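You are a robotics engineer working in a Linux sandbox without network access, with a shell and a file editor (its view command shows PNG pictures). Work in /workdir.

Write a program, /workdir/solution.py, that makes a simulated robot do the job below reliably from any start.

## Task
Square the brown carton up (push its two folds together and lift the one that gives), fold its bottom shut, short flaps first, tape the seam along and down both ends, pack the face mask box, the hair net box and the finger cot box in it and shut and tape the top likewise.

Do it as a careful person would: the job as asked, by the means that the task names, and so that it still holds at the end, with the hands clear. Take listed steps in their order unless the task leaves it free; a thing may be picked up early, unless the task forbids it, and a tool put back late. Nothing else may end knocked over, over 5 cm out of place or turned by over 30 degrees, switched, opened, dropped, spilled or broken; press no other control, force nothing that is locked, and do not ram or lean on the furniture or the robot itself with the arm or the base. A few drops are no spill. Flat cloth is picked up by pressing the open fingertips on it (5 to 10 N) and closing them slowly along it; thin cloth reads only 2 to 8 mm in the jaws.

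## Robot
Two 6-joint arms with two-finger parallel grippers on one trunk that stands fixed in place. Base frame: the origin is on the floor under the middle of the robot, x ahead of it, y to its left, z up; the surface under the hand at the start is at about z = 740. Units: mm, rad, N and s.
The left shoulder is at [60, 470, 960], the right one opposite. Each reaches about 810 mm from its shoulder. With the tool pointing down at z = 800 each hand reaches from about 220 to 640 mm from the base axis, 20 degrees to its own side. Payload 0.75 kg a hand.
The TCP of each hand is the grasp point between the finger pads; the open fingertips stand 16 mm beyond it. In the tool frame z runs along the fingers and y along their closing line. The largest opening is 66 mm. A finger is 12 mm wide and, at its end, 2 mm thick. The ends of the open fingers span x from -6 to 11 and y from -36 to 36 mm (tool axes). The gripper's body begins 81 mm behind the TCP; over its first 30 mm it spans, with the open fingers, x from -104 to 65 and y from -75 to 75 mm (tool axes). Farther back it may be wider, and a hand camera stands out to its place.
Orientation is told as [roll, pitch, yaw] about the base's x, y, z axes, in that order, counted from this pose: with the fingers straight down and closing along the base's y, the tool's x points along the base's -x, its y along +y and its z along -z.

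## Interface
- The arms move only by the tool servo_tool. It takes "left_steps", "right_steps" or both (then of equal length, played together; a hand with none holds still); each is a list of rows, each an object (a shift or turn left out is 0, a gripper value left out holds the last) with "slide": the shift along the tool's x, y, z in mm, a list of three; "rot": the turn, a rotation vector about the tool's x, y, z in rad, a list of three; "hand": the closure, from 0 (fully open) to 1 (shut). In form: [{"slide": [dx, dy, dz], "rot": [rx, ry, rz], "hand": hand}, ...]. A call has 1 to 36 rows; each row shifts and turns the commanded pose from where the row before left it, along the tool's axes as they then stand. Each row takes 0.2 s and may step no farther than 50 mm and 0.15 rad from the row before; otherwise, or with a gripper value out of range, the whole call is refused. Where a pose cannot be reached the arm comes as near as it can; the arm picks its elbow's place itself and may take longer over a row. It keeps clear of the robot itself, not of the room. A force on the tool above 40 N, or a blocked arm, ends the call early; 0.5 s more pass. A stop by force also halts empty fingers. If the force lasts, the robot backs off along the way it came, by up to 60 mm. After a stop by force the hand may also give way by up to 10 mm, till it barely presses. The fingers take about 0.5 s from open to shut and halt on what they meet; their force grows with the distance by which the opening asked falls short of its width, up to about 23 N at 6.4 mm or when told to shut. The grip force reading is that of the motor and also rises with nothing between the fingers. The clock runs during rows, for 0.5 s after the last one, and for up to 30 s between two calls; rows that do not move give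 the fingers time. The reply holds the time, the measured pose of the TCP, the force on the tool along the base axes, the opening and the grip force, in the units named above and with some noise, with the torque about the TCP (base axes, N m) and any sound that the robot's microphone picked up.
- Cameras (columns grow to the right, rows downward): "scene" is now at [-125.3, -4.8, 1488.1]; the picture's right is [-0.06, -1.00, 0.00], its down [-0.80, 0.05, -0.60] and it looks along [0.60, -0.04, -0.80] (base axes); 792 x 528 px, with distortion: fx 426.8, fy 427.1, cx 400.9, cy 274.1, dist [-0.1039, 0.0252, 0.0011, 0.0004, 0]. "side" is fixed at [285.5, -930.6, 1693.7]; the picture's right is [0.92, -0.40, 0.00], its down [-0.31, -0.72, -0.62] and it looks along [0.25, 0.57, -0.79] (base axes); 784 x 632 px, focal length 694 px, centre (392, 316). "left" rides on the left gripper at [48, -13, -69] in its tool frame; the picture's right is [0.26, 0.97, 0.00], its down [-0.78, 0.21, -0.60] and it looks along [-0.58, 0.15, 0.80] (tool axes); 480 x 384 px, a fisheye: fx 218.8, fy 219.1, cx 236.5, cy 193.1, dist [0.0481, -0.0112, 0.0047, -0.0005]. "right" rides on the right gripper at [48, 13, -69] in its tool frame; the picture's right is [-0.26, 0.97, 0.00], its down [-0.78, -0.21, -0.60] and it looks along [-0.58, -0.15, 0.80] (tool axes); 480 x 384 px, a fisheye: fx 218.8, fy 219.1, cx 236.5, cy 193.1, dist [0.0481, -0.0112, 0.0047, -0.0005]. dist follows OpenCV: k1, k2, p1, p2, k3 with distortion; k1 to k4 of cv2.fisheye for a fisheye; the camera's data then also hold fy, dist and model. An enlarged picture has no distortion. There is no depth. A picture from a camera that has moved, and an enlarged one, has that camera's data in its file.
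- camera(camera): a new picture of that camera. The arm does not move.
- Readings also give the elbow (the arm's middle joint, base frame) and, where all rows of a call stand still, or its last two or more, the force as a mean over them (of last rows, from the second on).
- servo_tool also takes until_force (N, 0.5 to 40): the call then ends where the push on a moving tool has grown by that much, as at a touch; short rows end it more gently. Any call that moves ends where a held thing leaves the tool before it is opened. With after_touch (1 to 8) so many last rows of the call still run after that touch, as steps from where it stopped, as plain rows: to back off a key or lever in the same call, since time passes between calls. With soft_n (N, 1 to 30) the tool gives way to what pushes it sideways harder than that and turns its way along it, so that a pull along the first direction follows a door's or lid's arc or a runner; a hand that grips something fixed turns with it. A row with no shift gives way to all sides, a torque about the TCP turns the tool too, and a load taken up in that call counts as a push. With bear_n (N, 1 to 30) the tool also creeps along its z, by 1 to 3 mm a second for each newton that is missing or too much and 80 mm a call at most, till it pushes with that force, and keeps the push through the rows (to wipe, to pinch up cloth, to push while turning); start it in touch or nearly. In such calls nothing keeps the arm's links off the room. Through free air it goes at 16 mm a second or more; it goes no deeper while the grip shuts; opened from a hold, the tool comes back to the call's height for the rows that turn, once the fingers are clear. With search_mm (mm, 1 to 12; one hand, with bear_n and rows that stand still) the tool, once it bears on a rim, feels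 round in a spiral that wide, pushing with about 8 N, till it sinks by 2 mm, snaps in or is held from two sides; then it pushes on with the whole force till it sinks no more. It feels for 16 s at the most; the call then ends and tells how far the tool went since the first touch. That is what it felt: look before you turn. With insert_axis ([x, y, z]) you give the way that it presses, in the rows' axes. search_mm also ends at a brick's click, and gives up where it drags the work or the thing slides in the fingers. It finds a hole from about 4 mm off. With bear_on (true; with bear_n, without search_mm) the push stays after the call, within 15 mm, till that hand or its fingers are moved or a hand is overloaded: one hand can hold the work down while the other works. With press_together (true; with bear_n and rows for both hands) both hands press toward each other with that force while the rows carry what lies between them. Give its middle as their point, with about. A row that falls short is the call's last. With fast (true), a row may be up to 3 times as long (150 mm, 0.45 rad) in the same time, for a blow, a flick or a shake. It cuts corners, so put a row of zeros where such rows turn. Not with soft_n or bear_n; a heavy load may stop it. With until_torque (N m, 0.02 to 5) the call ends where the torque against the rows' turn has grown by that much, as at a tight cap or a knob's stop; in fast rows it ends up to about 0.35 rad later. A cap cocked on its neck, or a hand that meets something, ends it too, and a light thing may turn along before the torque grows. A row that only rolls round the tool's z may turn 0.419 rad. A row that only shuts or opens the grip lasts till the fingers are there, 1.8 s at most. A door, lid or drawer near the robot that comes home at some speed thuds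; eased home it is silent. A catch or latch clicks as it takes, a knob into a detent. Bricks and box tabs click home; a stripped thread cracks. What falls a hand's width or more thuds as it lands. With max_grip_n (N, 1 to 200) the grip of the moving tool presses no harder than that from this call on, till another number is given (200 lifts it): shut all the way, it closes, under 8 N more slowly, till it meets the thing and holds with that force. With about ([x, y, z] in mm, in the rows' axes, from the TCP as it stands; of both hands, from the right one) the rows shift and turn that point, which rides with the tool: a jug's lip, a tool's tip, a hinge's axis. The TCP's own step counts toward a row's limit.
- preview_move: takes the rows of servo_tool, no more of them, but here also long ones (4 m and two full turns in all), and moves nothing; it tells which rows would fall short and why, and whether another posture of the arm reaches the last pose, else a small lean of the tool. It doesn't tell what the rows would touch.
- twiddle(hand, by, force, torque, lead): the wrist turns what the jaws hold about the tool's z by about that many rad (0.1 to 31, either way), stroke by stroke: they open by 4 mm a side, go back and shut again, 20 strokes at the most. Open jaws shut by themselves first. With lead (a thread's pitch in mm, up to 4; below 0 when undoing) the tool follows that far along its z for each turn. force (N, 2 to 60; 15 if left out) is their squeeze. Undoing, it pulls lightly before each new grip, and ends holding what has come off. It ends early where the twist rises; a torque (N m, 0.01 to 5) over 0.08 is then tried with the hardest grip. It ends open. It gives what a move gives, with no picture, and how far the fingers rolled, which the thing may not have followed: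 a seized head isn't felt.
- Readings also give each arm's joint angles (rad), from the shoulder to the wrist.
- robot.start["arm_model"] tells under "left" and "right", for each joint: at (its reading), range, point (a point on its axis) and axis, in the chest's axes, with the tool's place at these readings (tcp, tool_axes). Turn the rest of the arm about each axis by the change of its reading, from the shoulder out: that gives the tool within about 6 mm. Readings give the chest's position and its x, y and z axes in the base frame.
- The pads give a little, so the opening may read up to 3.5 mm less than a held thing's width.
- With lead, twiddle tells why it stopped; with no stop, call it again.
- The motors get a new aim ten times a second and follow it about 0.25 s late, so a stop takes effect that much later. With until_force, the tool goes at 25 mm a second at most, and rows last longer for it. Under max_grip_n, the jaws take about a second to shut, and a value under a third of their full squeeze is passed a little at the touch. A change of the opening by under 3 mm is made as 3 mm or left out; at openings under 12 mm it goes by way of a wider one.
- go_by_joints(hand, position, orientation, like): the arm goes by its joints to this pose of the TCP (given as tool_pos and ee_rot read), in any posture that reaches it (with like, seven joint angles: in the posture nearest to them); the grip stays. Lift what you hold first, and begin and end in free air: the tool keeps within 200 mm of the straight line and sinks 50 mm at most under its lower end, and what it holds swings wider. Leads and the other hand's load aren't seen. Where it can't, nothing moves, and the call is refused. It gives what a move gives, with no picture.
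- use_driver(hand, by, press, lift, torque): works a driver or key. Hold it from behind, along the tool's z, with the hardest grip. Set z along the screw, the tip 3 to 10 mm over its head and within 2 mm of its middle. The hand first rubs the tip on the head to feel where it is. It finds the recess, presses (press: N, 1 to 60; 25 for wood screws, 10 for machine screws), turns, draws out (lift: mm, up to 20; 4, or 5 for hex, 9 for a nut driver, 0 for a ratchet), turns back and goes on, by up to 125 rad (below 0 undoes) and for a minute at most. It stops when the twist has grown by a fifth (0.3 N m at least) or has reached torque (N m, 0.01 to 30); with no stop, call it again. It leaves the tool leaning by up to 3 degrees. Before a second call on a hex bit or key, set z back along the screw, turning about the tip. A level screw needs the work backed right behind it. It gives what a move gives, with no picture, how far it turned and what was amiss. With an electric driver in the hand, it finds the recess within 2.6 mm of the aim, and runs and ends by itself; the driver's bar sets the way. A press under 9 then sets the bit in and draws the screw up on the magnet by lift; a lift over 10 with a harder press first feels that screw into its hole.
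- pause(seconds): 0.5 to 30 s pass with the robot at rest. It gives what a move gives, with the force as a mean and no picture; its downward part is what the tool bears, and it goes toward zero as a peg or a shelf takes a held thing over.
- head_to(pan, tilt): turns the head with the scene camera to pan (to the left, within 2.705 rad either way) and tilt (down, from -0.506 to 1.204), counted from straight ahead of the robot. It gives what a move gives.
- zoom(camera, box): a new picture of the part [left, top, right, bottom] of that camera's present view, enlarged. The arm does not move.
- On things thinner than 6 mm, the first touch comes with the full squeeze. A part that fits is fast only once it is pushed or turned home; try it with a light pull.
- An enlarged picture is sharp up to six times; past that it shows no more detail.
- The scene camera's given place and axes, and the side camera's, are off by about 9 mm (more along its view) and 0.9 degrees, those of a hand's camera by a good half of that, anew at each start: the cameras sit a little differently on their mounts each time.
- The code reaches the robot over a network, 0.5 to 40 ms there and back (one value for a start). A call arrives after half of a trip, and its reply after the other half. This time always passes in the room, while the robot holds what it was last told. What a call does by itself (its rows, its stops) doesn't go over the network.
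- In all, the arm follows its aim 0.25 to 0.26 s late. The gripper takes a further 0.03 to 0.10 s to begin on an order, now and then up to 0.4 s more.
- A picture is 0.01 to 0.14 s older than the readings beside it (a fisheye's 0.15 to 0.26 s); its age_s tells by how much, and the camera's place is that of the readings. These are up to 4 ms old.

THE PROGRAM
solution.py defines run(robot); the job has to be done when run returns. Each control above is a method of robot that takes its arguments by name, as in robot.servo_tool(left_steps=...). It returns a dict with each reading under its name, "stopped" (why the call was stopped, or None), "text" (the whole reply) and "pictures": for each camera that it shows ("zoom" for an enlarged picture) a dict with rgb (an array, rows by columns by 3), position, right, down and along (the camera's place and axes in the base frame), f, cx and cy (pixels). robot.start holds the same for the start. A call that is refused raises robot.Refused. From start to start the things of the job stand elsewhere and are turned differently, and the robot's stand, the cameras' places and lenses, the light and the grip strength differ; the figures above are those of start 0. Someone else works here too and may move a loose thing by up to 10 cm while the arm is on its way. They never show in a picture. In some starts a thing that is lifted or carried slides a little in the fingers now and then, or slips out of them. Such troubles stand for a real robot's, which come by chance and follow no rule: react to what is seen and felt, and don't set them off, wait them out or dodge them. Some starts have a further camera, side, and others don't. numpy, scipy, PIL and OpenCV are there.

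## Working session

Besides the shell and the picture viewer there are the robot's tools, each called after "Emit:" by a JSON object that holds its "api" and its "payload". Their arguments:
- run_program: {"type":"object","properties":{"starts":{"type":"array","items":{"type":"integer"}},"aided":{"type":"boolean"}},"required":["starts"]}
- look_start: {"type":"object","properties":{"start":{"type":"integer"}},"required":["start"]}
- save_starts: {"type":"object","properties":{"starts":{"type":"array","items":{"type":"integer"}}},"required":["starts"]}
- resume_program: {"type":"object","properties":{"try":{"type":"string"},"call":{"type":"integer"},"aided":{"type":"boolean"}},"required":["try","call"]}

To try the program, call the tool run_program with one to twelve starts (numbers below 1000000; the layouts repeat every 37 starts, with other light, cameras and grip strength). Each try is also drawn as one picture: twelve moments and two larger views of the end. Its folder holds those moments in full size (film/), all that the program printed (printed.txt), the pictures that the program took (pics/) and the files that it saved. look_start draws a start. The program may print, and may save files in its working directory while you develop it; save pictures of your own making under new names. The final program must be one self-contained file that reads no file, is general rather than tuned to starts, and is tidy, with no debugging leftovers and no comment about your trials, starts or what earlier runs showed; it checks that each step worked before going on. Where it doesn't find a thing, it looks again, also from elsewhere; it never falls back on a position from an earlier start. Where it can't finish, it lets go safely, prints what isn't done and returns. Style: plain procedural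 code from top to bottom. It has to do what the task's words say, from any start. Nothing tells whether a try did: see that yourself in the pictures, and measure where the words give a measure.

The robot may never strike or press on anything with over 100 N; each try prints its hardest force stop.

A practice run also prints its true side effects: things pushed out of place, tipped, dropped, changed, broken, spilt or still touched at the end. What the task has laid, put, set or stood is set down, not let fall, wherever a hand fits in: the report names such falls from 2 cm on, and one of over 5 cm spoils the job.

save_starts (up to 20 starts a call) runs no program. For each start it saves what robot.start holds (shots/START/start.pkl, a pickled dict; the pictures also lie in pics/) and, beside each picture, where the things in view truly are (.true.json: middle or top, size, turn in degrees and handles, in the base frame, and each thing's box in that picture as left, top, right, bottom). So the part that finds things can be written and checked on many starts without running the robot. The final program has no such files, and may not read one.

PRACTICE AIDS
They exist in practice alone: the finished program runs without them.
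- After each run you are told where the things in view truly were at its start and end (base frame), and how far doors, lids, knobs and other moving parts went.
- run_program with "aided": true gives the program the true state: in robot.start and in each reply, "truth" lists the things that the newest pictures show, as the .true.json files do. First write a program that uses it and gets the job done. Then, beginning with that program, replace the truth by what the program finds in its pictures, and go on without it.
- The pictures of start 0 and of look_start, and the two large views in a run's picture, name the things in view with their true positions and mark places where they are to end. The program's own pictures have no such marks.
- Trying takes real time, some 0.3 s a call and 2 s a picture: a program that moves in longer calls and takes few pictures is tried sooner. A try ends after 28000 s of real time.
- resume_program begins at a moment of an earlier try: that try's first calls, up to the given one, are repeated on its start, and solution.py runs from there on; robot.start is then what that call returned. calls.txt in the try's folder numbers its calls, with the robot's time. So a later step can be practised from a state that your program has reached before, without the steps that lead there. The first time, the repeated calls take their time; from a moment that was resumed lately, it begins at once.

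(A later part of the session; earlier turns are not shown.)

```bash
cd /workdir && ls && wc -l dev/*.py
```

```text
__pycache__
dev
mk.sh
pics
runs
shots
solution.py
start0
tools
view
    93 dev/aid.py
   525 dev/base.py
   225 dev/base_v1.py
   299 dev/base_v2.py
    60 dev/c1.py
    64 dev/cal.py
    37 dev/cam_old.py
   252 dev/dbg.py
   125 dev/dbg_v2.py
    20 dev/e1.py
    36 dev/e10.py
    60 dev/e11.py
    42 dev/e12.py
    35 dev/e13.py
    27 dev/e14.py
    23 dev/e15.py
    35 dev/e16.py
    26 dev/e17.py
    42 dev/e18.py
    25 dev/e19.py
    33 dev/e2.py
    33 dev/e20.py
    48 dev/e21.py
    37 dev/e22.py
    44 dev/e23.py
    19 dev/e24.py
    33 dev/e25.py
    19 dev/e26.py
    14 dev/e27.py
    16 dev/e28.py
    18 dev/e29.py
    25 dev/e3.py
    59 dev/e30.py
    21 dev/e31.py
    27 dev/e4.py
    22 dev/e5.py
    20 dev/e6.py
    18 dev/e7.py
    22 dev/e8.py
    38 dev/e9.py
   215 dev/f.py
   121 dev/fit0.py
    34 dev/gun0.py
     6 dev/head.py
   326 dev/s1.py
   133 dev/s1_old.py
   121 dev/s2.py
   303 dev/s3.py
   228 dev/s4.py
    85 dev/t1.py
    23 dev/t2.py
   210 dev/v.py
   174 dev/v_area.py
  4596 total
```

```bash
cd /workdir && cat dev/s3.py
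```

```text
# ---------------------------------------------------------------- the tape gun

ROLLER, BALANCE, PIVOT, SPOT = vec(105, -57, 0), vec(-60, -12, 0), vec(0, 0, 8), vec(-110, -27, 1)
HANGING = vec(-128, -27, 1, -44, 0, 0)
GUN = vec(*[(29 * cos(d), 29 * sin(d), 0, 32) for d in range(0, 360, 60)], (60, -40, 0, 34), (105, -50, 0, 30), (-70, -27, 0, 19), (-170, -27, 0, 19))


def gun_in_hand(grip):
    """The gun's hub and axes in the tool's frame. A grip is the spot of the handle under the pads,
    the fingers' angle to the handle, and two angles of play."""
    axes = lean(-X, 90 - grip[3]).T @ turn(Z, grip[4]) @ turn(X, grip[5])
    return PIVOT - axes @ grip[:3], axes


def hold_gun(grip):
    hub, axes = gun_in_hand(grip)
    S['grip'], S['load']['right'], S['point']['right'] = grip, (0.45, hub + axes @ BALANCE), hub + axes @ ROLLER
    S['carried'], S['held']['right'] = 'tape gun', np.column_stack([hub + GUN[:, :3] @ axes.T, GUN[:, 3]])


def find_held_gun():
    """Measures how the gun sits in the right hand."""
    def placed(grip):
        hub, axes = gun_in_hand(grip)
        return p + R @ hub, R @ axes

    p, R = pose('right')
    pic, tried = look(around(gun_solids(*placed(S['grip'])), 50)), []
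    for deg in (0, -12, 12, -26, 26):
        tried.append(fit(pic, gun_in(pic), lambda x: drawn(pic, gun_solids(*placed(x))), S['grip'] * (1, 0, 1, 1, 0, 0) + (0, -27, 0, deg, 0, 0),
                         (10, 4, 4, 6, 1.2, 2), (48, 24, 12, 6, 3), lambda x: drawn(pic, gun_covers(*placed(x)))))
        if tried[-1][2] < 0.4:
            break
    grip, _, bad = min(tried, key=lambda t: t[2]); gun_note(pic, grip, bad, placed)
    if bad > 0.6:
        raise Failed('the tape gun cannot be seen in the hand')
    hold_gun(grip)


def over_gun(place, spot=SPOT, dip=0, tilt=5, slid=0):
    """The hand's pose, leaning back by tilt, when the gun points down by dip and its nose has slid back on the table."""
    hub, axes = lying_gun(place)
    nose = vec(117, 0, TABLE - hub[2])
    return tip(hub + axes @ (nose - X * slid + turn(Y, dip) @ (spot - nose)), lean(-heading(place[2]), tilt), PIVOT)


def raising(place):
    """The poses that raise the lying gun till it hangs nose down."""
    way = [over_gun(place, SPOT, dip, 5 + dip * 0.3, 1.2 * min(dip, 45)) for dip in (0, 15, 30, 45, 60, 75)]
    return way + [(way[-1][0] + Z * 50, R) for R in (way[-1][1], lean(-heading(place[2]), 52))]


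def laying(place, grip):
    """The poses that stand the hanging gun on its nose and lower it on its side."""
    def at(dip, up=0):
        return shifted(over_gun(place, grip[:3], dip, 90 - dip - np.interp(dip, (0, 72), (88, grip[3]))), Z * up)

    return [at(82, 80), at(72, 25)] + [at(dip) for dip in (72, 58, 45, 30, 15, 5)] + [at(0, -2)]


def gun_room(place):
    """Whether a place is on the table, and how far the gun would be from the other things there, as a merit."""
    hub, axes = lying_gun(place)
    yield 1 if on_table([hub + axes @ vec(*p, 0) for p in ((-110, -50), (0, -80), (120, -90), (60, 60))]) else -9
    B = np.column_stack([hub + GUN[:, :3] @ axes.T, GUN[:, 3]])
    yield gap_to(B, [block for name, block in S['things'].items() if 'gun' not in name and name != 'table']) / 25


def gun_ground(place, poses):
    """The nearest place to which the gun can slide from the given one, and where the arm is at ease in poses(ground)."""
    def cost(ground):
        return np.linalg.norm(place_change(place, ground) * (1, 1.3, 2.5)) / 600

    def merit(ground):
        yield from gun_room(ground)
        yield slack('right', poses(ground))[0] / 0.2
        yield 1 + min(0, slack('right', [over_gun(x) for x in np.linspace(place, ground, 7)])[0]) * 50
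        yield 1 + min(min(gun_room(x)) for x in np.linspace(place, ground, 7)) - min(0, *gun_room(place))

    grounds = [vec(*place) + (x, y, yaw) for x in range(-150, 181, 30) for y in range(-180, 121, 30) for yaw in range(-165, 166, 15)]
    ground = best_of(grounds, cost, merit); plan_note('ground', ground, cost, merit)
    return ground


def tip_gun():
    """Looks whether the gun stands on its roll, and if so tips it back on its side plate."""
    try:
        x = locate('tape gun', lambda x: gun_solids(*standing_gun(x)), gun_in, covers=lambda x: gun_covers(*standing_gun(x)), free=[], most=0.45)
    except Failed:
        return
    hub, axes = standing_gun(x)
    S['things']['gun'] = upright(hub, heading(x[2]), (100, 30, 110))
    way = [reaching('right', hub + Z * up + axes[:, 2] * off, 0) for up, off in ((150, 60), (32, 60), (32, -30), (150, -30))]
    enter('right', way, grip=0)
    go('right', *way[1:], step=12)
    park('right')


def grip_gun():
    """Grips the handle of the lying gun lightly from above; returns where the gun lies."""
    def hover(hub, u):
        enter('right', [backed(over_gun(S['place']['tape gun']), mm) for mm in (90, 0)], grip=56, rest=2)

    for _ in range(3):
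        hovering(find_gun(free=['right']), find_gun, hover, 'right', ['right'])
        place = S['place']['tape gun']
        go('right', backed(over_gun(place), 45))
        settle('right')
        go('right', over_gun(place), step=10, rest=1)
        settle('right')
        jaws('right', 0, max_grip_n=8); note('gripped', ['right'])
        if 15 < width('right') < 28:
            for name in gun_blocks(place):
                del S['things'][name]
            S.setdefault('home', place)
            return place
        leave_gun(place)
    raise Failed('the tape gun was missed')


def slide_gun(start, goal, spot=SPOT):
    """Slides the gripped gun along the table."""
    change = place_change(start, goal)
    if np.abs(change).max() > 1:
        way = [shifted(over_gun(start + change * t, spot), Z * 3) for t in np.linspace(0, 1, 7)]
        go('right', *way, over_gun(goal, spot), step=12, spin=0.06, rest=2, grip=0, max_grip_n=200); note('slid', ['right'])


def leave_gun(place):
    jaws('right', 56)
    go('right', backed(aim('right'), 90), step=15)
    S['things'].update(gun_blocks(place))
    S['place']['tape gun'] = vec(*place)


def take_gun():
    """Lifts the gun by its handle so lightly that it swings nose down, then grips it hard."""
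    place = grip_gun()
    ground = gun_ground(place, raising)
    slide_gun(place, ground)
    if np.abs(ground - place).max() > 1:
        leave_gun(ground)
        ground = grip_gun()
    way = raising(ground)
    hold_gun(vec(*SPOT, 40, 0, 0))
    go('right', *way[1:-2], step=12)
    hold_gun(HANGING)
    go('right', *way[-2:], step=12, spin=0.06, rest=2)
    jaws('right', 0, max_grip_n=200); note('hard', ['right'])
    find_held_gun()


def put_gun(place):
    """Lays the gun on its side and slides it to a place, again if a look shows that it doesn't lie there."""
    ground = gun_ground(place, lambda ground: laying(ground, S['grip']))
    enter('right', laying(ground, S['grip']), pace=0.06, rest=2)
    find_held_gun()
    way = laying(ground, S['grip'])
    go('right', *way[:2], step=20, spin=0.08)
    go('right', way[2], step=6); note('nose', ['right'])
    unload('right')
    go('right', *way[3:-1], step=12, spin=0.08)
    go('right', way[-1], step=5, rest=2); note('laid', ['right'])
    slide_gun(ground, place, S['grip'][:3])
    for _ in range(3):
        leave_gun(place)
        park('right')
        find_gun()
        if np.linalg.norm(place_change(S['place']['tape gun'], place) * (1, 1, 2)) < 25:
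            return
        slide_gun(grip_gun(), place)
    leave_gun(place)


# ---------------------------------------------------------------- taping

def gun_at(c, e, s, h, dip):
    """The right hand's pose with the roller s along the seam and h above it, the handle leaning ahead by dip."""
    u, w = -Z * cos(dip) - e * sin(dip), np.cross(Z, e)
    G = np.column_stack([u, np.cross(w, u), w])
    hub, axes = gun_in_hand(S['grip'])
    return c + e * s + w * (S['aside'] - 3 * cos(dip)) + Z * (52.75 + h) - G @ (ROLLER + axes.T @ hub), G @ axes.T


def carry_gun(c, e, *stations, step=25):
    go('right', *[gun_at(c, e, *s) for s in stations], step=step, spin=0.08, rest=2)


def stroke(c, e, start, end, dip, push, rips):
    """Rolls tape from start to end; again, harder and a little to either side, until it is heard to rip off the roll."""
    way, off, aside = unit(end - start), -unit(vec(push @ e, push[2])) * 26, S['aside']
    for more, shift in ((1, 0), (1.2, -8), (1.2, 8), (1.4, 0), (1.3, -20), (1.3, 20)):
        S['aside'], S['heard'] = np.clip(aside + shift, -22, 22), []
        go('right', gun_at(c, e, *(start + off), dip), step=12, rest=1)
        settle('right', within=3); gnote(c, e, start + off)
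        go('right', gun_at(c, e, *start, dip), step=6, rest=2, push=push * more); gnote(c, e, start)
        go('right', gun_at(c, e, *end, dip), step=4, rest=1)
        last = end + way * np.clip(lag('right') @ (e * way[0] + Z * way[1]), 0, 20)
        go('right', gun_at(c, e, *last, dip), step=4, rest=1); gnote(c, e, end)
        laid = ' '.join(S['heard']).count('rip')
        go('right', gun_at(c, e, *(last + off), dip), step=8, push=NOTHING)
        if laid >= rips:
            return
    S['aside'] = aside
    raise Failed('the tape does not stick')


def brace(c, e):
    """Presses the left fingertips on the back flap, clear of the gun's way, so that the carton doesn't slide."""
    a = np.cross(Z, e)
    at = tip(c - e * 80 + a * 65 + Z * 55, lean(-e * cos(40) + a * sin(40), 52))
    travel('left', shifted(at, Z * 30), grip=24)
    settle('left')
    go('left', at, step=6, rest=2, push=-Z * 21); note('brace', ['left'])


def back_up(c, e):
    """Stands the left fingertips against the left wall, so that the carton doesn't give way to a push on the right one."""
    at = tip(c - e * 123 + Z * 22, lean(-e, 65))
    travel('left', shifted(at, -e * 35), grip=64)
    settle('left')
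    go('left', at, step=6, rest=1); note('backing', ['left'])


def let_up():
    go('left', shifted(aim('left'), Z * 35), step=8, push=NOTHING)


def tack(c, e):
    """Joins the long flaps by a short strip, so that the left hand can leave the seam."""
    enter('right', [gun_at(c, e, *s) for s in ((200, 70, 25), (-35, 55, 45), (95, 4, 45))], pace=0.06)
    carry_gun(c, e, (-35, 55, 45))
    find_held_gun()
    stroke(c, e, vec(-40, 4), vec(85, 4), 45, -Z * 5, 3)
    S['tacked'] = True


def lay_strip(c, e):
    """Lays one strip up the left wall, along the seam and down the right wall."""
    enter('right', [gun_at(c, e, *s) for s in ((60, 130, 30), (-100, 70, 0), (-165, -30, -8))], pace=0.06, rest=2)
    find_held_gun()
    let_up()
    brace(c, e)
    carry_gun(c, e, (-100, 70, 0), (-165, 45, -8), (-165, -34, -8), step=20)
    stroke(c, e, vec(-124, -33), vec(-124, 3), -8, e * 9, 2)
    carry_gun(c, e, (-155, 0, -8), (-150, 34, 0), step=12)
    stroke(c, e, vec(-104, 11), vec(118, 11), 10, -Z * 5, 6)
    carry_gun(c, e, (130, 42, 30), (145, 42, 84), step=20)
    let_up()
    back_up(c, e)
    find_held_gun()
    carry_gun(c, e, (160, 25, 84), step=12)
    stroke(c, e, vec(133, -6), vec(133, -42), 84, -e * 10, 2)
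    carry_gun(c, e, (240, -10, 50), (260, 40, 20), step=20)
    go('left', backed(aim('left'), 50), step=12)


def tape_seen(pic, start, along, across, length):
    """Whether a picture shows tape all along a line on the carton: its tint differs from that of the card on either side."""
    P = start + np.arange(4, length, 2)[:, None, None] * along + np.arange(-64, 65, 2)[:, None] * across
    colour = cv2.blur(np.log(sampled(pic, pic['smooth'], P) + 5), (1, 7))
    colour -= 0.7 * colour.mean(2, keepdims=True)
    middle, sides = np.median(colour[:, 25:40], 1), [np.median(colour[:, k:k + 10], 1) for k in (0, 55)]
    unlike = np.min([np.linalg.norm(middle - side, axis=1) for side in sides], axis=0); tape_note(pic, P[::2, ::2], unlike * 10)
    return unlike.min() > 0.04


def is_taped(z):
    """Looks whether tape lies along the seam and down both end walls."""
    park(*HANDS)
    c, e, _, _ = find_standing(z, [90] * 4)
    a, top = np.cross(Z, e), c + Z * 53
    seen = [tape_seen(look(corners(upright(top, e, (130, 95, 5)))), top - e * 120, e, a, 236)]
    for h in HANDS:
        n = -e * SIDE[h]
        travel(h, tip(top + n * 225 + Z * 50, lean(n, 55)), grip=66, rest=3)
        seen.append(tape_seen(hand_look(h), top + n * 123.5 - Z * 4, -Z, a, 46))
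    return all(seen)


def tape(z, rest, aside):
    """Tapes the shut end, on which the left hand presses till it is tacked, and lays the gun down."""
    if not S['tacked']:
        go('left', aim('left'), rest=1, push=-Z * 16)
    if holding('right') and width('right') < 15:
        unload('right')
        S['fallen'].add('tape gun')
    if holding('right'):
        go('right', shifted(aim('right'), Z * 70), step=12, push=NOTHING)
        put_gun(S[rest])
    withdraw('right')
    if 'tape gun' in S['fallen']:
        tip_gun()
    c, e, _, _ = find_standing(z, [90] * 4, free=['right'])
    S['things']['carton'], S['aside'] = upright(vec(*c[:2], TABLE), e, (126, 90, z + 55 - TABLE)), aside
    take_gun()
    if not S['tacked']:
        tack(c, e)
    lay_strip(c, e)
    put_gun(S[rest])
    if not is_taped(z):
        raise Failed('the tape does not lie along the seam and down both ends')
```

```bash
cd /workdir && cat dev/base.py
```

```text
import math
import numpy as np
import cv2
from scipy.spatial.transform import Rotation
from scipy.optimize import least_squares
from scipy.sparse.csgraph import shortest_path

S = {}
HANDS = ('left', 'right')
SIDE = {'left': 1.0, 'right': -1.0}
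DOWN = np.diag([-1.0, 1.0, -1.0])
X, Y, Z = np.eye(3)
NOTHING = np.zeros(3)
TABLE, UPRIGHT, BOTTOM_UP = 740.0, 793.0, 876.0
LIMITS = np.array([[-3.054, 3.054], [-1.815, 1.221], [0.035, 2.82], [-3.054, 3.054], [-1.832, 2.199], [-3.054, 3.054]])
GIVE = np.array([0.0, 2.6, 3.0, 12.0, 11.0, 12.0]) / 1000
SOFT = np.array([11.5, 3.5, 5.0, 12.0, 10.0, 20.0]) / 1000
DRAG = np.array([1.5, 6.0, 5.0, 1.5, 1.5, 3.0]) / 1000


class Failed(Exception):
    pass


# ---------------------------------------------------------------- geometry

def vec(*a):
    return np.array(a, float)


def cos(deg):
    return math.cos(math.radians(deg))


def sin(deg):
    return math.sin(math.radians(deg))


def heading(deg):
    return vec(cos(deg), sin(deg), 0)


def azimuth(v):
    return math.degrees(math.atan2(v[1], v[0]))


def unit(v):
    v = np.asarray(v, float)
    return v / np.linalg.norm(v)


def rotm(v):
    return cv2.Rodrigues(np.asarray(v, float))[0]


def rotv(R):
    return Rotation.from_matrix(R).as_rotvec()


def turn(axis, deg):
    return rotm(unit(axis) * math.radians(deg))


def frame(z, y=None, x=None):
    """Tool axes with the fingers along z, and y or x as near to the given direction as can be."""
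    z = unit(z)
    x = unit(np.cross(y, z)) if y is not None else unit(x - z * np.dot(x, z))
    return np.column_stack([x, np.cross(z, x), z])


def lean(n, deg):
    """Tool axes leaning back toward the level direction n, with the jaws closing across it and the camera below."""
    return frame(-n * sin(deg) - Z * cos(deg), x=n * cos(deg) - Z * sin(deg))


def shifted(pose, d):
    return pose[0] + d, pose[1]


def backed(pose, mm):
    return shifted(pose, -pose[1][:, 2] * mm)


def homeward(hand, p):
    """The level direction from p to a shoulder."""
    return unit(vec(60 - p[0], 470 * SIDE[hand] - p[1], 0))


def reaching(hand, p, deg):
    """The pose with the fingertips at p and the hand leaning back toward its shoulder."""
    return tip(p, lean(homeward(hand, p), deg))


def in_line(hand, p, y):
    """The pose with the fingertips at p, closing along y, and in the arm's upright plane, so that the forearm need not roll."""
    at = p, None
    for _ in range(2):
        z = np.cross(y, np.cross(Z, homeward(hand, at[0])))
        at = tip(p, frame(-z * np.sign(z[2]), y=y))
    return at


def slab(centre, axes, half):
    """A block: its middle, its three axes as rows and its half sizes."""
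    return np.asarray(centre, float), np.asarray(axes, float), np.asarray(half, float)


def upright(centre, d, half):
    return slab(centre, [d, np.cross(Z, d), Z], half)


def between(a, b, t):
    return a[0] + (b[0] - a[0]) * t, a[1] @ rotm(rotv(a[1].T @ b[1]) * t)


def rows_needed(a, b, step, spin):
    return max(1, math.ceil(max(np.linalg.norm(b[0] - a[0]) / step, np.linalg.norm(rotv(a[1].T @ b[1])) / spin) - 1e-6))


def tip(p, R, off=(2.5, 0, 16)):
    """The pose that puts a point of the tool, by default the fingertips' middle, at p."""
    return np.asarray(p, float) - R @ np.array(off, float), R


# ---------------------------------------------------------------- the arms' kinematics

def arm_points(hand, q):
    """Shoulder, elbow, wrist, TCP, tool axes and joint axes for six joint angles."""
    s = -SIDE[hand]
    shoulder = vec(60, 470 * SIDE[hand], 960)
    upper = rotm(Z * s * q[0]) @ rotm(Y * q[1])
    elbow = shoulder + upper @ vec(59.55, 0, 300)
    fore = upper @ rotm(Y * (q[2] - math.pi / 2))
    wrist = elbow + fore[:, 0] * 300
    bent = fore @ rotm(X * s * q[3]) @ rotm(Y * q[4])
    R = bent @ rotm(X * s * q[5])
    tool = np.column_stack([-R[:, 2], R[:, 1], R[:, 0]])
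    axes = np.array([Z * s, upper[:, 1], upper[:, 1], fore[:, 0] * s, bent[:, 1], bent[:, 0] * s])
    return shoulder, elbow, wrist, wrist + 199.8 * tool[:, 2], tool, axes


def tool_at(hand, q):
    return arm_points(hand, q)[3:5]


def arm_joints(hand, p, R, like=None):
    """Joint angles for a pose, with the elbow up and the wrist nearest to like; None if out of reach."""
    s = -SIDE[hand]
    w = p - 199.8 * R[:, 2] - vec(60, 470 * SIDE[hand], 960)
    az, r = math.atan2(w[1], w[0]), math.hypot(w[0], w[1])
    d, a = np.linalg.norm(w), 305.85
    if not 60 < d < a + 300:
        return None
    q1 = math.atan2(r, w[2]) - math.acos((a * a + d * d - 300 ** 2) / (2 * a * d)) - 0.19595
    q2 = math.pi - math.acos((a * a + 300 ** 2 - d * d) / (2 * a * 300)) + 0.19595
    M = (rotm(Z * az) @ rotm(Y * (q1 + q2 - math.pi / 2))).T @ np.column_stack([R[:, 2], R[:, 1], -R[:, 0]])
    q4 = math.acos(np.clip(M[0, 0], -1, 1))
    both = [vec(s * az, q1, q2, s * math.atan2(k * M[1, 0], -k * M[2, 0]), k * q4, s * math.atan2(k * M[0, 1], k * M[0, 2])) for k in (1, -1)]
    q = both[0] if like is None else min(both, key=lambda q: np.abs(q - like).sum())
    if like is not None and q4 < 0.03 and abs(like[4]) < 1:
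        q[3:] = like[3], q[4] * math.cos(q[3] - like[3]), like[5] + (q[3] + q[5] - like[3] - like[5] + math.pi) % (2 * math.pi) - math.pi
    return q


def margin(q):
    """How far, in rad, the joints are from their limits and the arm from its full stretch."""
    return -9.0 if q is None else min((q - LIMITS[:, 0]).min(), (LIMITS[:, 1] - q).min(), q[2] - 0.25)


def in_reach(hand, pose):
    """The pose, leant toward the shoulder about the tool's working point, by 15 degrees at most, if the arm needs that to get there."""
    p, R = pose
    point = p + R @ S['point'][hand]
    for _ in range(50):
        q = arm_joints(hand, p, R)
        if q is not None and q[2] > 0.48 and q[1] < 1.16:
            break
        M = turn(np.cross(p - 199.8 * R[:, 2] - point, vec(60, 470 * SIDE[hand], 960) - point), 0.3)
        p, R = point + M @ (p - point), M @ R
    return p, R


def easy(hand, pose):
    """The joint angles for a pose with the least twist in the wrist."""
    both = [arm_joints(hand, *in_reach(hand, pose), vec(0, 0, 0, 0, k * 9, 0)) for k in (1, -1)]
    if both[0] is None:
        raise Failed('the %s hand cannot reach %s' % (hand, np.round(pose[0])))
    return min(both, key=lambda q: abs(q[3]) + abs(q[5]) + 9 * (margin(q) < 0))


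def slack(hand, poses):
    """The least margin along a row of poses, also from a straight wrist, and the joint angles, for the better wrist posture."""
    best, poses = (-9.0, []), [in_reach(hand, pose) for pose in poses]
    for k in (9, -9):
        way = [vec(0, 0, 0, 0, k, 0)]
        for pose in poses:
            way.append(arm_joints(hand, *pose, way[-1]))
            if way[-1] is None:
                return best
        way = np.unwrap(way[1:], axis=0)
        bend = way[:, 4] * np.exp(1j * way[:, 3])
        least = min(*map(margin, way), np.abs(np.linspace(bend, np.r_[bend[1:], bend[-1]], 9)).min())
        if least > best[0]:
            best = (least, way)
    return best


def sag(hand, q):
    """How far the soft joints give under the weight of the arm and its load."""
    shoulder, elbow, wrist, p, R, axes = arm_points(hand, q)
    mass, centre = S['load'][hand]
    weights = [(0.8, shoulder * 0.3 + elbow * 0.7, 1), (0.73, elbow * 0.45 + wrist * 0.55, 2), (0.12, wrist + R[:, 2] * 45, 4),
               (0.6, p + R @ vec(-10, 0, -100), 5), (mass, p + R @ centre, 5)]
    torque = np.zeros(6)
    for m, c, last in weights:
        arms = c - np.array([shoulder, shoulder, elbow, wrist, wrist, wrist])
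        torque[:last + 1] += (m * 0.00981 * (arms[:, 0] * axes[:, 1] - arms[:, 1] * axes[:, 0]))[:last + 1]
    return GIVE * torque


def strain(hand, q, push):
    """How far beyond its place the arm must be aimed for the fingertips to push with a force."""
    shoulder, elbow, wrist, p, R, axes = arm_points(hand, q)
    arms = p + R @ S['point'][hand] - np.array([shoulder, shoulder, elbow, wrist, wrist, wrist])
    return SOFT * (np.cross(arms, push) * axes).sum(1) / 1000


# ---------------------------------------------------------------- readings and motion

def take(reply):
    if 'left_tool_pos' in reply:
        S['last'] = reply
    S['heard'] += reply.get('heard', '').split(', ')
    log_reply(reply)
    return reply


def read_pose(hand):
    r = S['last']
    return np.array(r[hand + '_tool_pos'], float), Rotation.from_euler('xyz', r[hand + '_ee_rot']).as_matrix() @ DOWN


def joints(hand):
    """The true joint angles: the readings with their calibrated offsets."""
    return np.delete(np.array(S['last'][hand + '_joint angles'], float), 2) + S['bias'][hand]


def pose(hand):
    return tool_at(hand, joints(hand))


def width(hand):
    return S['last'][hand + '_grip_width']


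def aim(hand):
    return tool_at(hand, S['q'][hand])


def lag(hand):
    """How far a hand's working point is behind its aim."""
    (p, R), (p2, R2) = pose(hand), aim(hand)
    return p2 - p + (R2 - R) @ S['point'][hand]


def resync(*hands):
    """Takes the arms' present places as their aims, as the servo does after a stop."""
    for h in hands:
        S['q'][h], S['sent'][h], S['lead'][h], S['push'][h] = joints(h), read_pose(h), np.zeros(6), np.zeros(3)


def begin(robot):
    S.update(robot=robot, last=robot.start, heard=[], things=dict(FIXED, clutter=CLUTTER), loose=set(HANDS), scene=np.zeros(6), fallen=set())
    for key in ('q', 'sent', 'lead', 'push', 'bias', 'mount', 'load', 'point', 'held', 'white', 'place', 'size', 'packed'):
        S[key] = {}
    for h in HANDS:
        S['bias'][h], S['mount'][h] = np.zeros(6), np.zeros(6)
        unload(h)
        resync(h)


def holding(hand):
    return len(S['held'][hand]) > 0


def unload(hand):
    S['load'][hand], S['point'][hand], S['held'][hand] = (0.0, np.zeros(3)), Z * 16, np.zeros((0, 4))


def jump(hand, q):
    """Goes by the joints to true joint angles, which also ties the servo's aim to ours."""
    order = q - S['bias'][hand] - sag(hand, q)
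    p, R = tool_at(hand, order)
    rpy = Rotation.from_matrix(R @ DOWN).as_euler('xyz')
    try:
        reply = take(S['robot'].go_by_joints(hand=hand, position=p.tolist(), orientation=rpy.tolist(), like=np.insert(order, 2, 0).tolist()))
    except S['robot'].Refused as why:
        raise Failed('a move was refused: %s' % why)
    resync(*HANDS if reply['stopped'] else [hand])
    if reply['stopped']:
        raise Failed('a move was stopped: ' + reply['stopped'])
    S['q'][hand], S['sent'][hand], S['loose'] = arm_joints(hand, *tool_at(hand, q), joints(hand)), (p, R), S['loose'] - {hand}


def drive(ways, grip=None, push=None, **options):
    """Plays equally long lists of true joint angles, allowing for offsets, sag and friction."""
    orders = {}
    for h, way in ways.items():
        orders[h] = [S['sent'][h]]
        pushes = np.linspace(S['push'][h], (push or {}).get(h, S['push'][h]), len(way) + 1)[1:]
        for q, S['push'][h] in zip(way, pushes):
            change = q - S['q'][h]
            limit = np.maximum(DRAG, np.abs(S['lead'][h]) - 0.2 * np.abs(change).max())
            S['lead'][h], S['q'][h] = np.clip(S['lead'][h] + 2 * change, -limit, limit), q
            orders[h].append(tool_at(h, q - S['bias'][h] - sag(h, q) + strain(h, q, S['push'][h]) + S['lead'][h]))
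    rows = {h: [] for h in ways}
    for k in range(len(next(iter(ways.values())))):
        n = max(rows_needed(o[k], o[k + 1], 49, 0.148) for o in orders.values())
        for h, o in orders.items():
            for i in range(n):
                (p, R), (p2, R2) = between(o[k], o[k + 1], i / n), between(o[k], o[k + 1], (i + 1) / n)
                rows[h].append({'slide': (R.T @ (p2 - p)).tolist(), 'rot': rotv(R.T @ R2).tolist()})
    for h in ways:
        S['sent'][h] = orders[h][-1]
        if grip and h in grip:
            rows[h][0]['hand'] = float(np.clip(1 - grip[h] / 66, 0, 1))
    total = len(next(iter(rows.values())))
    size = math.ceil(total / math.ceil(total / 36))
    for first in range(0, total, size):
        reply = take(S['robot'].servo_tool(**{h + '_steps': r[first:first + size] for h, r in rows.items()}, **options))
        if reply['stopped']:
            resync(*HANDS)
            raise Failed('a move was stopped: ' + reply['stopped'])
        if 'out of reach' in reply['text']:
            S['loose'] |= set(ways)
    for h in ways:
        if rows_needed(read_pose(h), S['sent'][h], 110, 0.4) > 1:
            resync(h)
            S['loose'].add(h)
            raise Failed('the %s arm fell short' % h)
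        if abs(joints(h)[3] - S['q'][h][3]) > 1.6:
            S['q'][h] = arm_joints(h, *aim(h), joints(h))


def move(left=None, right=None, step=35, spin=0.13, rest=0, **options):
    """Takes the hands along straight lines through lists of poses (p, R), in step with each other."""
    goals = {h: [in_reach(h, p) for p in w] for h, w in (('left', left), ('right', right)) if w is not None}
    at = {h: aim(h) for h in goals}
    ways = {h: [S['q'][h]] for h in goals}
    for k in range(max(len(w) for w in goals.values())):
        to = {h: w[min(k, len(w) - 1)] for h, w in goals.items()}
        n = max(rows_needed(at[h], to[h], step, spin) for h in goals)
        for h in goals:
            for i in range(n):
                q = arm_joints(h, *between(at[h], to[h], (i + 1) / n), ways[h][-1])
                if margin(q) < 0 or abs(q[5] - ways[h][-1][5]) > 4:
                    raise Failed('the %s hand cannot reach %s' % (h, np.round(to[h][0])) + ' %s %s' % (ways[h][-1].round(2), q))
                ways[h].append(q)
        at = to
    drive({h: w[1:] + w[-1:] * rest for h, w in ways.items()}, **options)


def go(hand, *poses, grip=None, push=None, **options):
    move(**{hand: poses}, grip=None if grip is None else {hand: grip}, push=None if push is None else {hand: push}, **options)


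def glide(left=None, right=None, pace=0.09, rest=0, **options):
    """Takes the arms along straight lines in joint space through lists of joint angles."""
    goals = {h: list(w) for h, w in (('left', left), ('right', right)) if w is not None}
    ways = {h: [S['q'][h]] for h in goals}
    for k in range(max(len(w) for w in goals.values())):
        legs = {h: (ways[h][-1], w[min(k, len(w) - 1)]) for h, w in goals.items()}
        n = max(1, math.ceil(max(np.abs((b - a) * vec(1, 1, 1, 0.7, 0.8, 0.7)).max() for a, b in legs.values()) / pace))
        for h, (a, b) in legs.items():
            ways[h] += [a + (b - a) * (i + 1) / n for i in range(n)]
    drive({h: w[1:] + w[-1:] * rest for h, w in ways.items()}, **options)


def jaws(hand, opening, **options):
    drive({hand: [S['q'][hand]]}, grip={hand: opening}, **options)


def settle(*hands, within=1.5):
    """Nudges free hands till they rest where they are aimed."""
    for _ in range(4):
        off = [h for h in hands if np.linalg.norm(pose(h)[0] - aim(h)[0]) > within]
        if not off:
            return
        for h in off:
            S['lead'][h] = np.clip(S['lead'][h] + np.clip(arm_joints(h, *aim(h), joints(h)) - joints(h), -0.02, 0.02) * 0.9, -0.035, 0.035)
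        drive({h: [S['q'][h]] * 2 for h in off})


# ---------------------------------------------------------------- free ways

FIXED = {'table': upright((500, 0, TABLE - 100), X, (900, 1500, 100)), 'stand': upright((-100, 0, 700), X, (245, 700, 165)),
         'mast': upright((-200, 0, 1200), X, (150, 90, 500)), 'back': upright((900, -300, 800), X, (190, 700, 170))}
CLUTTER = upright((450, 0, TABLE), X, (300, 900, 70))
FINGER = vec((2.5, 1, 11, 6), (2.5, 5, -4, 10), (2, 11, -30, 19), (2, 6, -58, 24))
GRIPPER = vec(*[(0, y, -93, 21) for y in (-57, -20, 20, 57)], (-52, 0, -120, 27), (-90, 0, -120, 27), (46, -13, -86, 21), (46, 13, -86, 21),
              (0, 0, -135, 35), (0, 0, -170, 35), *[(x, y, -88, 11) for x in (-12, 12) for y in (-67, 67)])


def balls(hand, q, opening=None, held=True):
    """Rows of x, y, z and radius that cover an arm, its gripper and what it holds."""
    shoulder, elbow, wrist, p, R, _ = arm_points(hand, q)
    finger = FINGER + vec(0, (width(hand) if opening is None else opening) / 2, 0, 0)
    tool = np.vstack([finger, finger * vec(1, -1, 1, 1), GRIPPER, S['held'][hand][:None if held else 0]])
    tool[:, :3] = p + tool[:, :3] @ R.T
    fore = np.linspace(np.r_[wrist, 36], np.r_[elbow, 45], 7)
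    return np.vstack([tool, fore, np.linspace(np.r_[shoulder * 0.4 + elbow * 0.6, 50], np.r_[shoulder - Z * 10, 65], 3)])


def gap_to(B, blocks):
    """The least distance between balls and blocks."""
    C, A, H = (np.array(v) for v in zip(*blocks))
    out = np.abs(np.einsum('mij,nmj->nmi', A, B[:, None, :3] - C)) - H
    return (np.linalg.norm(np.maximum(out, 0), axis=2) + np.minimum(out.max(2), 0) - B[:, 3:]).min()


def gap_between(A, B):
    return (np.linalg.norm(A[:, None, :3] - B[:, :3], axis=2) - A[:, 3:] - B[:, 3]).min()


def clearance(B, there):
    """How far an arm's balls are from the things, from the other arm's balls, and its hand from its own shoulder."""
    return min(gap_to(B[:-2], list(S['things'].values())), gap_between(B, there), gap_between(B[:-10], B[-3:]))


def ease(hand, poses, opening=60, ignore=('carton', 'table')):
    """How comfortably an arm passes through poses, from 0 (at a joint's limit, or touching something) to 1; and its first joint angles."""
    least, way = slack(hand, poses)
    if least < 0:
        return least, None
    B = np.array([balls(hand, q, opening)[:-3] for q in way])
    gap = gap_to(np.vstack(B), [block for name, block in S['things'].items() if name not in ignore])
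    return min(1, least / 0.2, (gap + 4) / 24, (B[:, 8:, 2] - B[:, 8:, 3] - TABLE).min() / 15), way[0]


def free_way(hand, goal):
    """Joint angles through which the arm gets to its goal clear of the things and of the other arm."""
    other = HANDS[hand == 'left']
    there, rng = balls(other, S['q'][other]), np.random.default_rng(0)
    ends = [S['q'][hand], goal]
    end_balls = [balls(hand, q) for q in ends]
    end_gaps = [clearance(B, there) for B in end_balls]

    def free(q):
        B = balls(hand, q)
        return clearance(B, there) > min([30] + [g - 3 + 0.15 * np.abs(B - E).max() for g, E in zip(end_gaps, end_balls)])

    nodes = list(ends)
    for q in ends:
        for back, up in ((60, 0), (0, 60), (120, 30), (60, 120), (0, 200), (140, 140)):
            nodes.append(arm_joints(hand, *shifted(backed(tool_at(hand, q), back), Z * up), q))
    for spread in (0, 0.25, 0.5, 0.8):
        nodes += [ends[0] + (goal - ends[0]) * rng.random() + (rng.normal(0, 1, 6) - vec(0, 1, 0, 0, 0, 0)) * spread for _ in range(40 * bool(spread))]
        nodes = ends + [q for q in nodes[2:] if margin(q) > 0 and free(q)]
        cost = np.linalg.norm((np.array(nodes)[:, None] - nodes) * vec(1, 1, 1, 0.5, 0.6, 0.4), axis=2) + 0.15
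        passed = set()
        for _ in range(300):
            before = shortest_path(cost, indices=0, return_predecessors=True)[1]
            if before[1] < 0:
                break
            way = [1]
            while way[0]:
                way.insert(0, before[way[0]])
            for i, j in set(zip(way, way[1:])) - passed:
                between_them = np.linspace(nodes[i], nodes[j], int(np.abs(nodes[i] - nodes[j]).max() / 0.04) + 3)[1:-1]
                if not all(free(q) for q in rng.permutation(between_them)):
                    cost[i, j] = cost[j, i] = 0
                    break
                passed.add((i, j))
            else:
                return [nodes[i] for i in way[1:]]
    raise Failed('no free way for the %s arm' % hand)


def travel(hand, to, grip=None, pace=0.1, rest=0):
    """Takes a hand through free air to a pose or to joint angles. The stretch where the wrist is straight is left to the joints."""
    def along(way, rest=0):
        glide(**{hand: way}, pace=pace, rest=rest, grip=None if grip is None else {hand: grip}, push={hand: NOTHING})

    goal, way = easy(hand, to) if isinstance(to, tuple) else to, []
    if hand in S['loose']:
        jump(hand, joints(hand))
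    nodes = [S['q'][hand]] + free_way(hand, goal)
    for a, b in zip(nodes, nodes[1:]):
        straight = [q for q in np.linspace(a, b, 60) if abs(q[4]) < 0.2]
        if straight:
            along(way + straight[:1])
            for q in np.linspace(straight[0], straight[-1], int(np.abs(straight[-1] - straight[0]).max() / 0.7) + 2)[1:]:
                jump(hand, q)
            way = []
        way.append(b)
    along(way, rest)
    if np.abs(joints(hand) - goal).max() > 0.25 or hand in S['loose']:
        jump(hand, goal)


def enter(hand, poses, **options):
    """Takes a hand to the first of some poses, in the posture from which it best gets through the others."""
    least, way = slack(hand, poses)
    if least < 0:
        raise Failed('the %s hand cannot reach %s' % (hand, np.round(poses[0][0])))
    travel(hand, way[0], **options)


def park(*hands):
    """Takes hands to the side, out of the scene camera's view."""
    for h in hands:
        goal = easy(h, reaching(h, vec(340, 560 * SIDE[h], 1060), 0))
        if np.abs(goal - S['q'][h]).max() > 0.15:
            travel(h, goal, pace=0.12)
            jump(h, goal)


def withdraw(*hands):
    """Opens empty hands where they are near something, backs them off and parks them."""
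    for h in hands:
        if gap_to(balls(h, joints(h))[:-10], list(S['things'].values())) < 25:
            go(h, aim(h), grip=min(66, width(h) + 25), rest=2, push=NOTHING)
            ways = [backed(aim(h), 60), shifted(backed(aim(h), 30), Z * 50), shifted(aim(h), Z * 50)]
            go(h, max(ways, key=lambda to: min(0.05, margin(arm_joints(h, *in_reach(h, to), S['q'][h])))), step=12)
    park(*hands)
```

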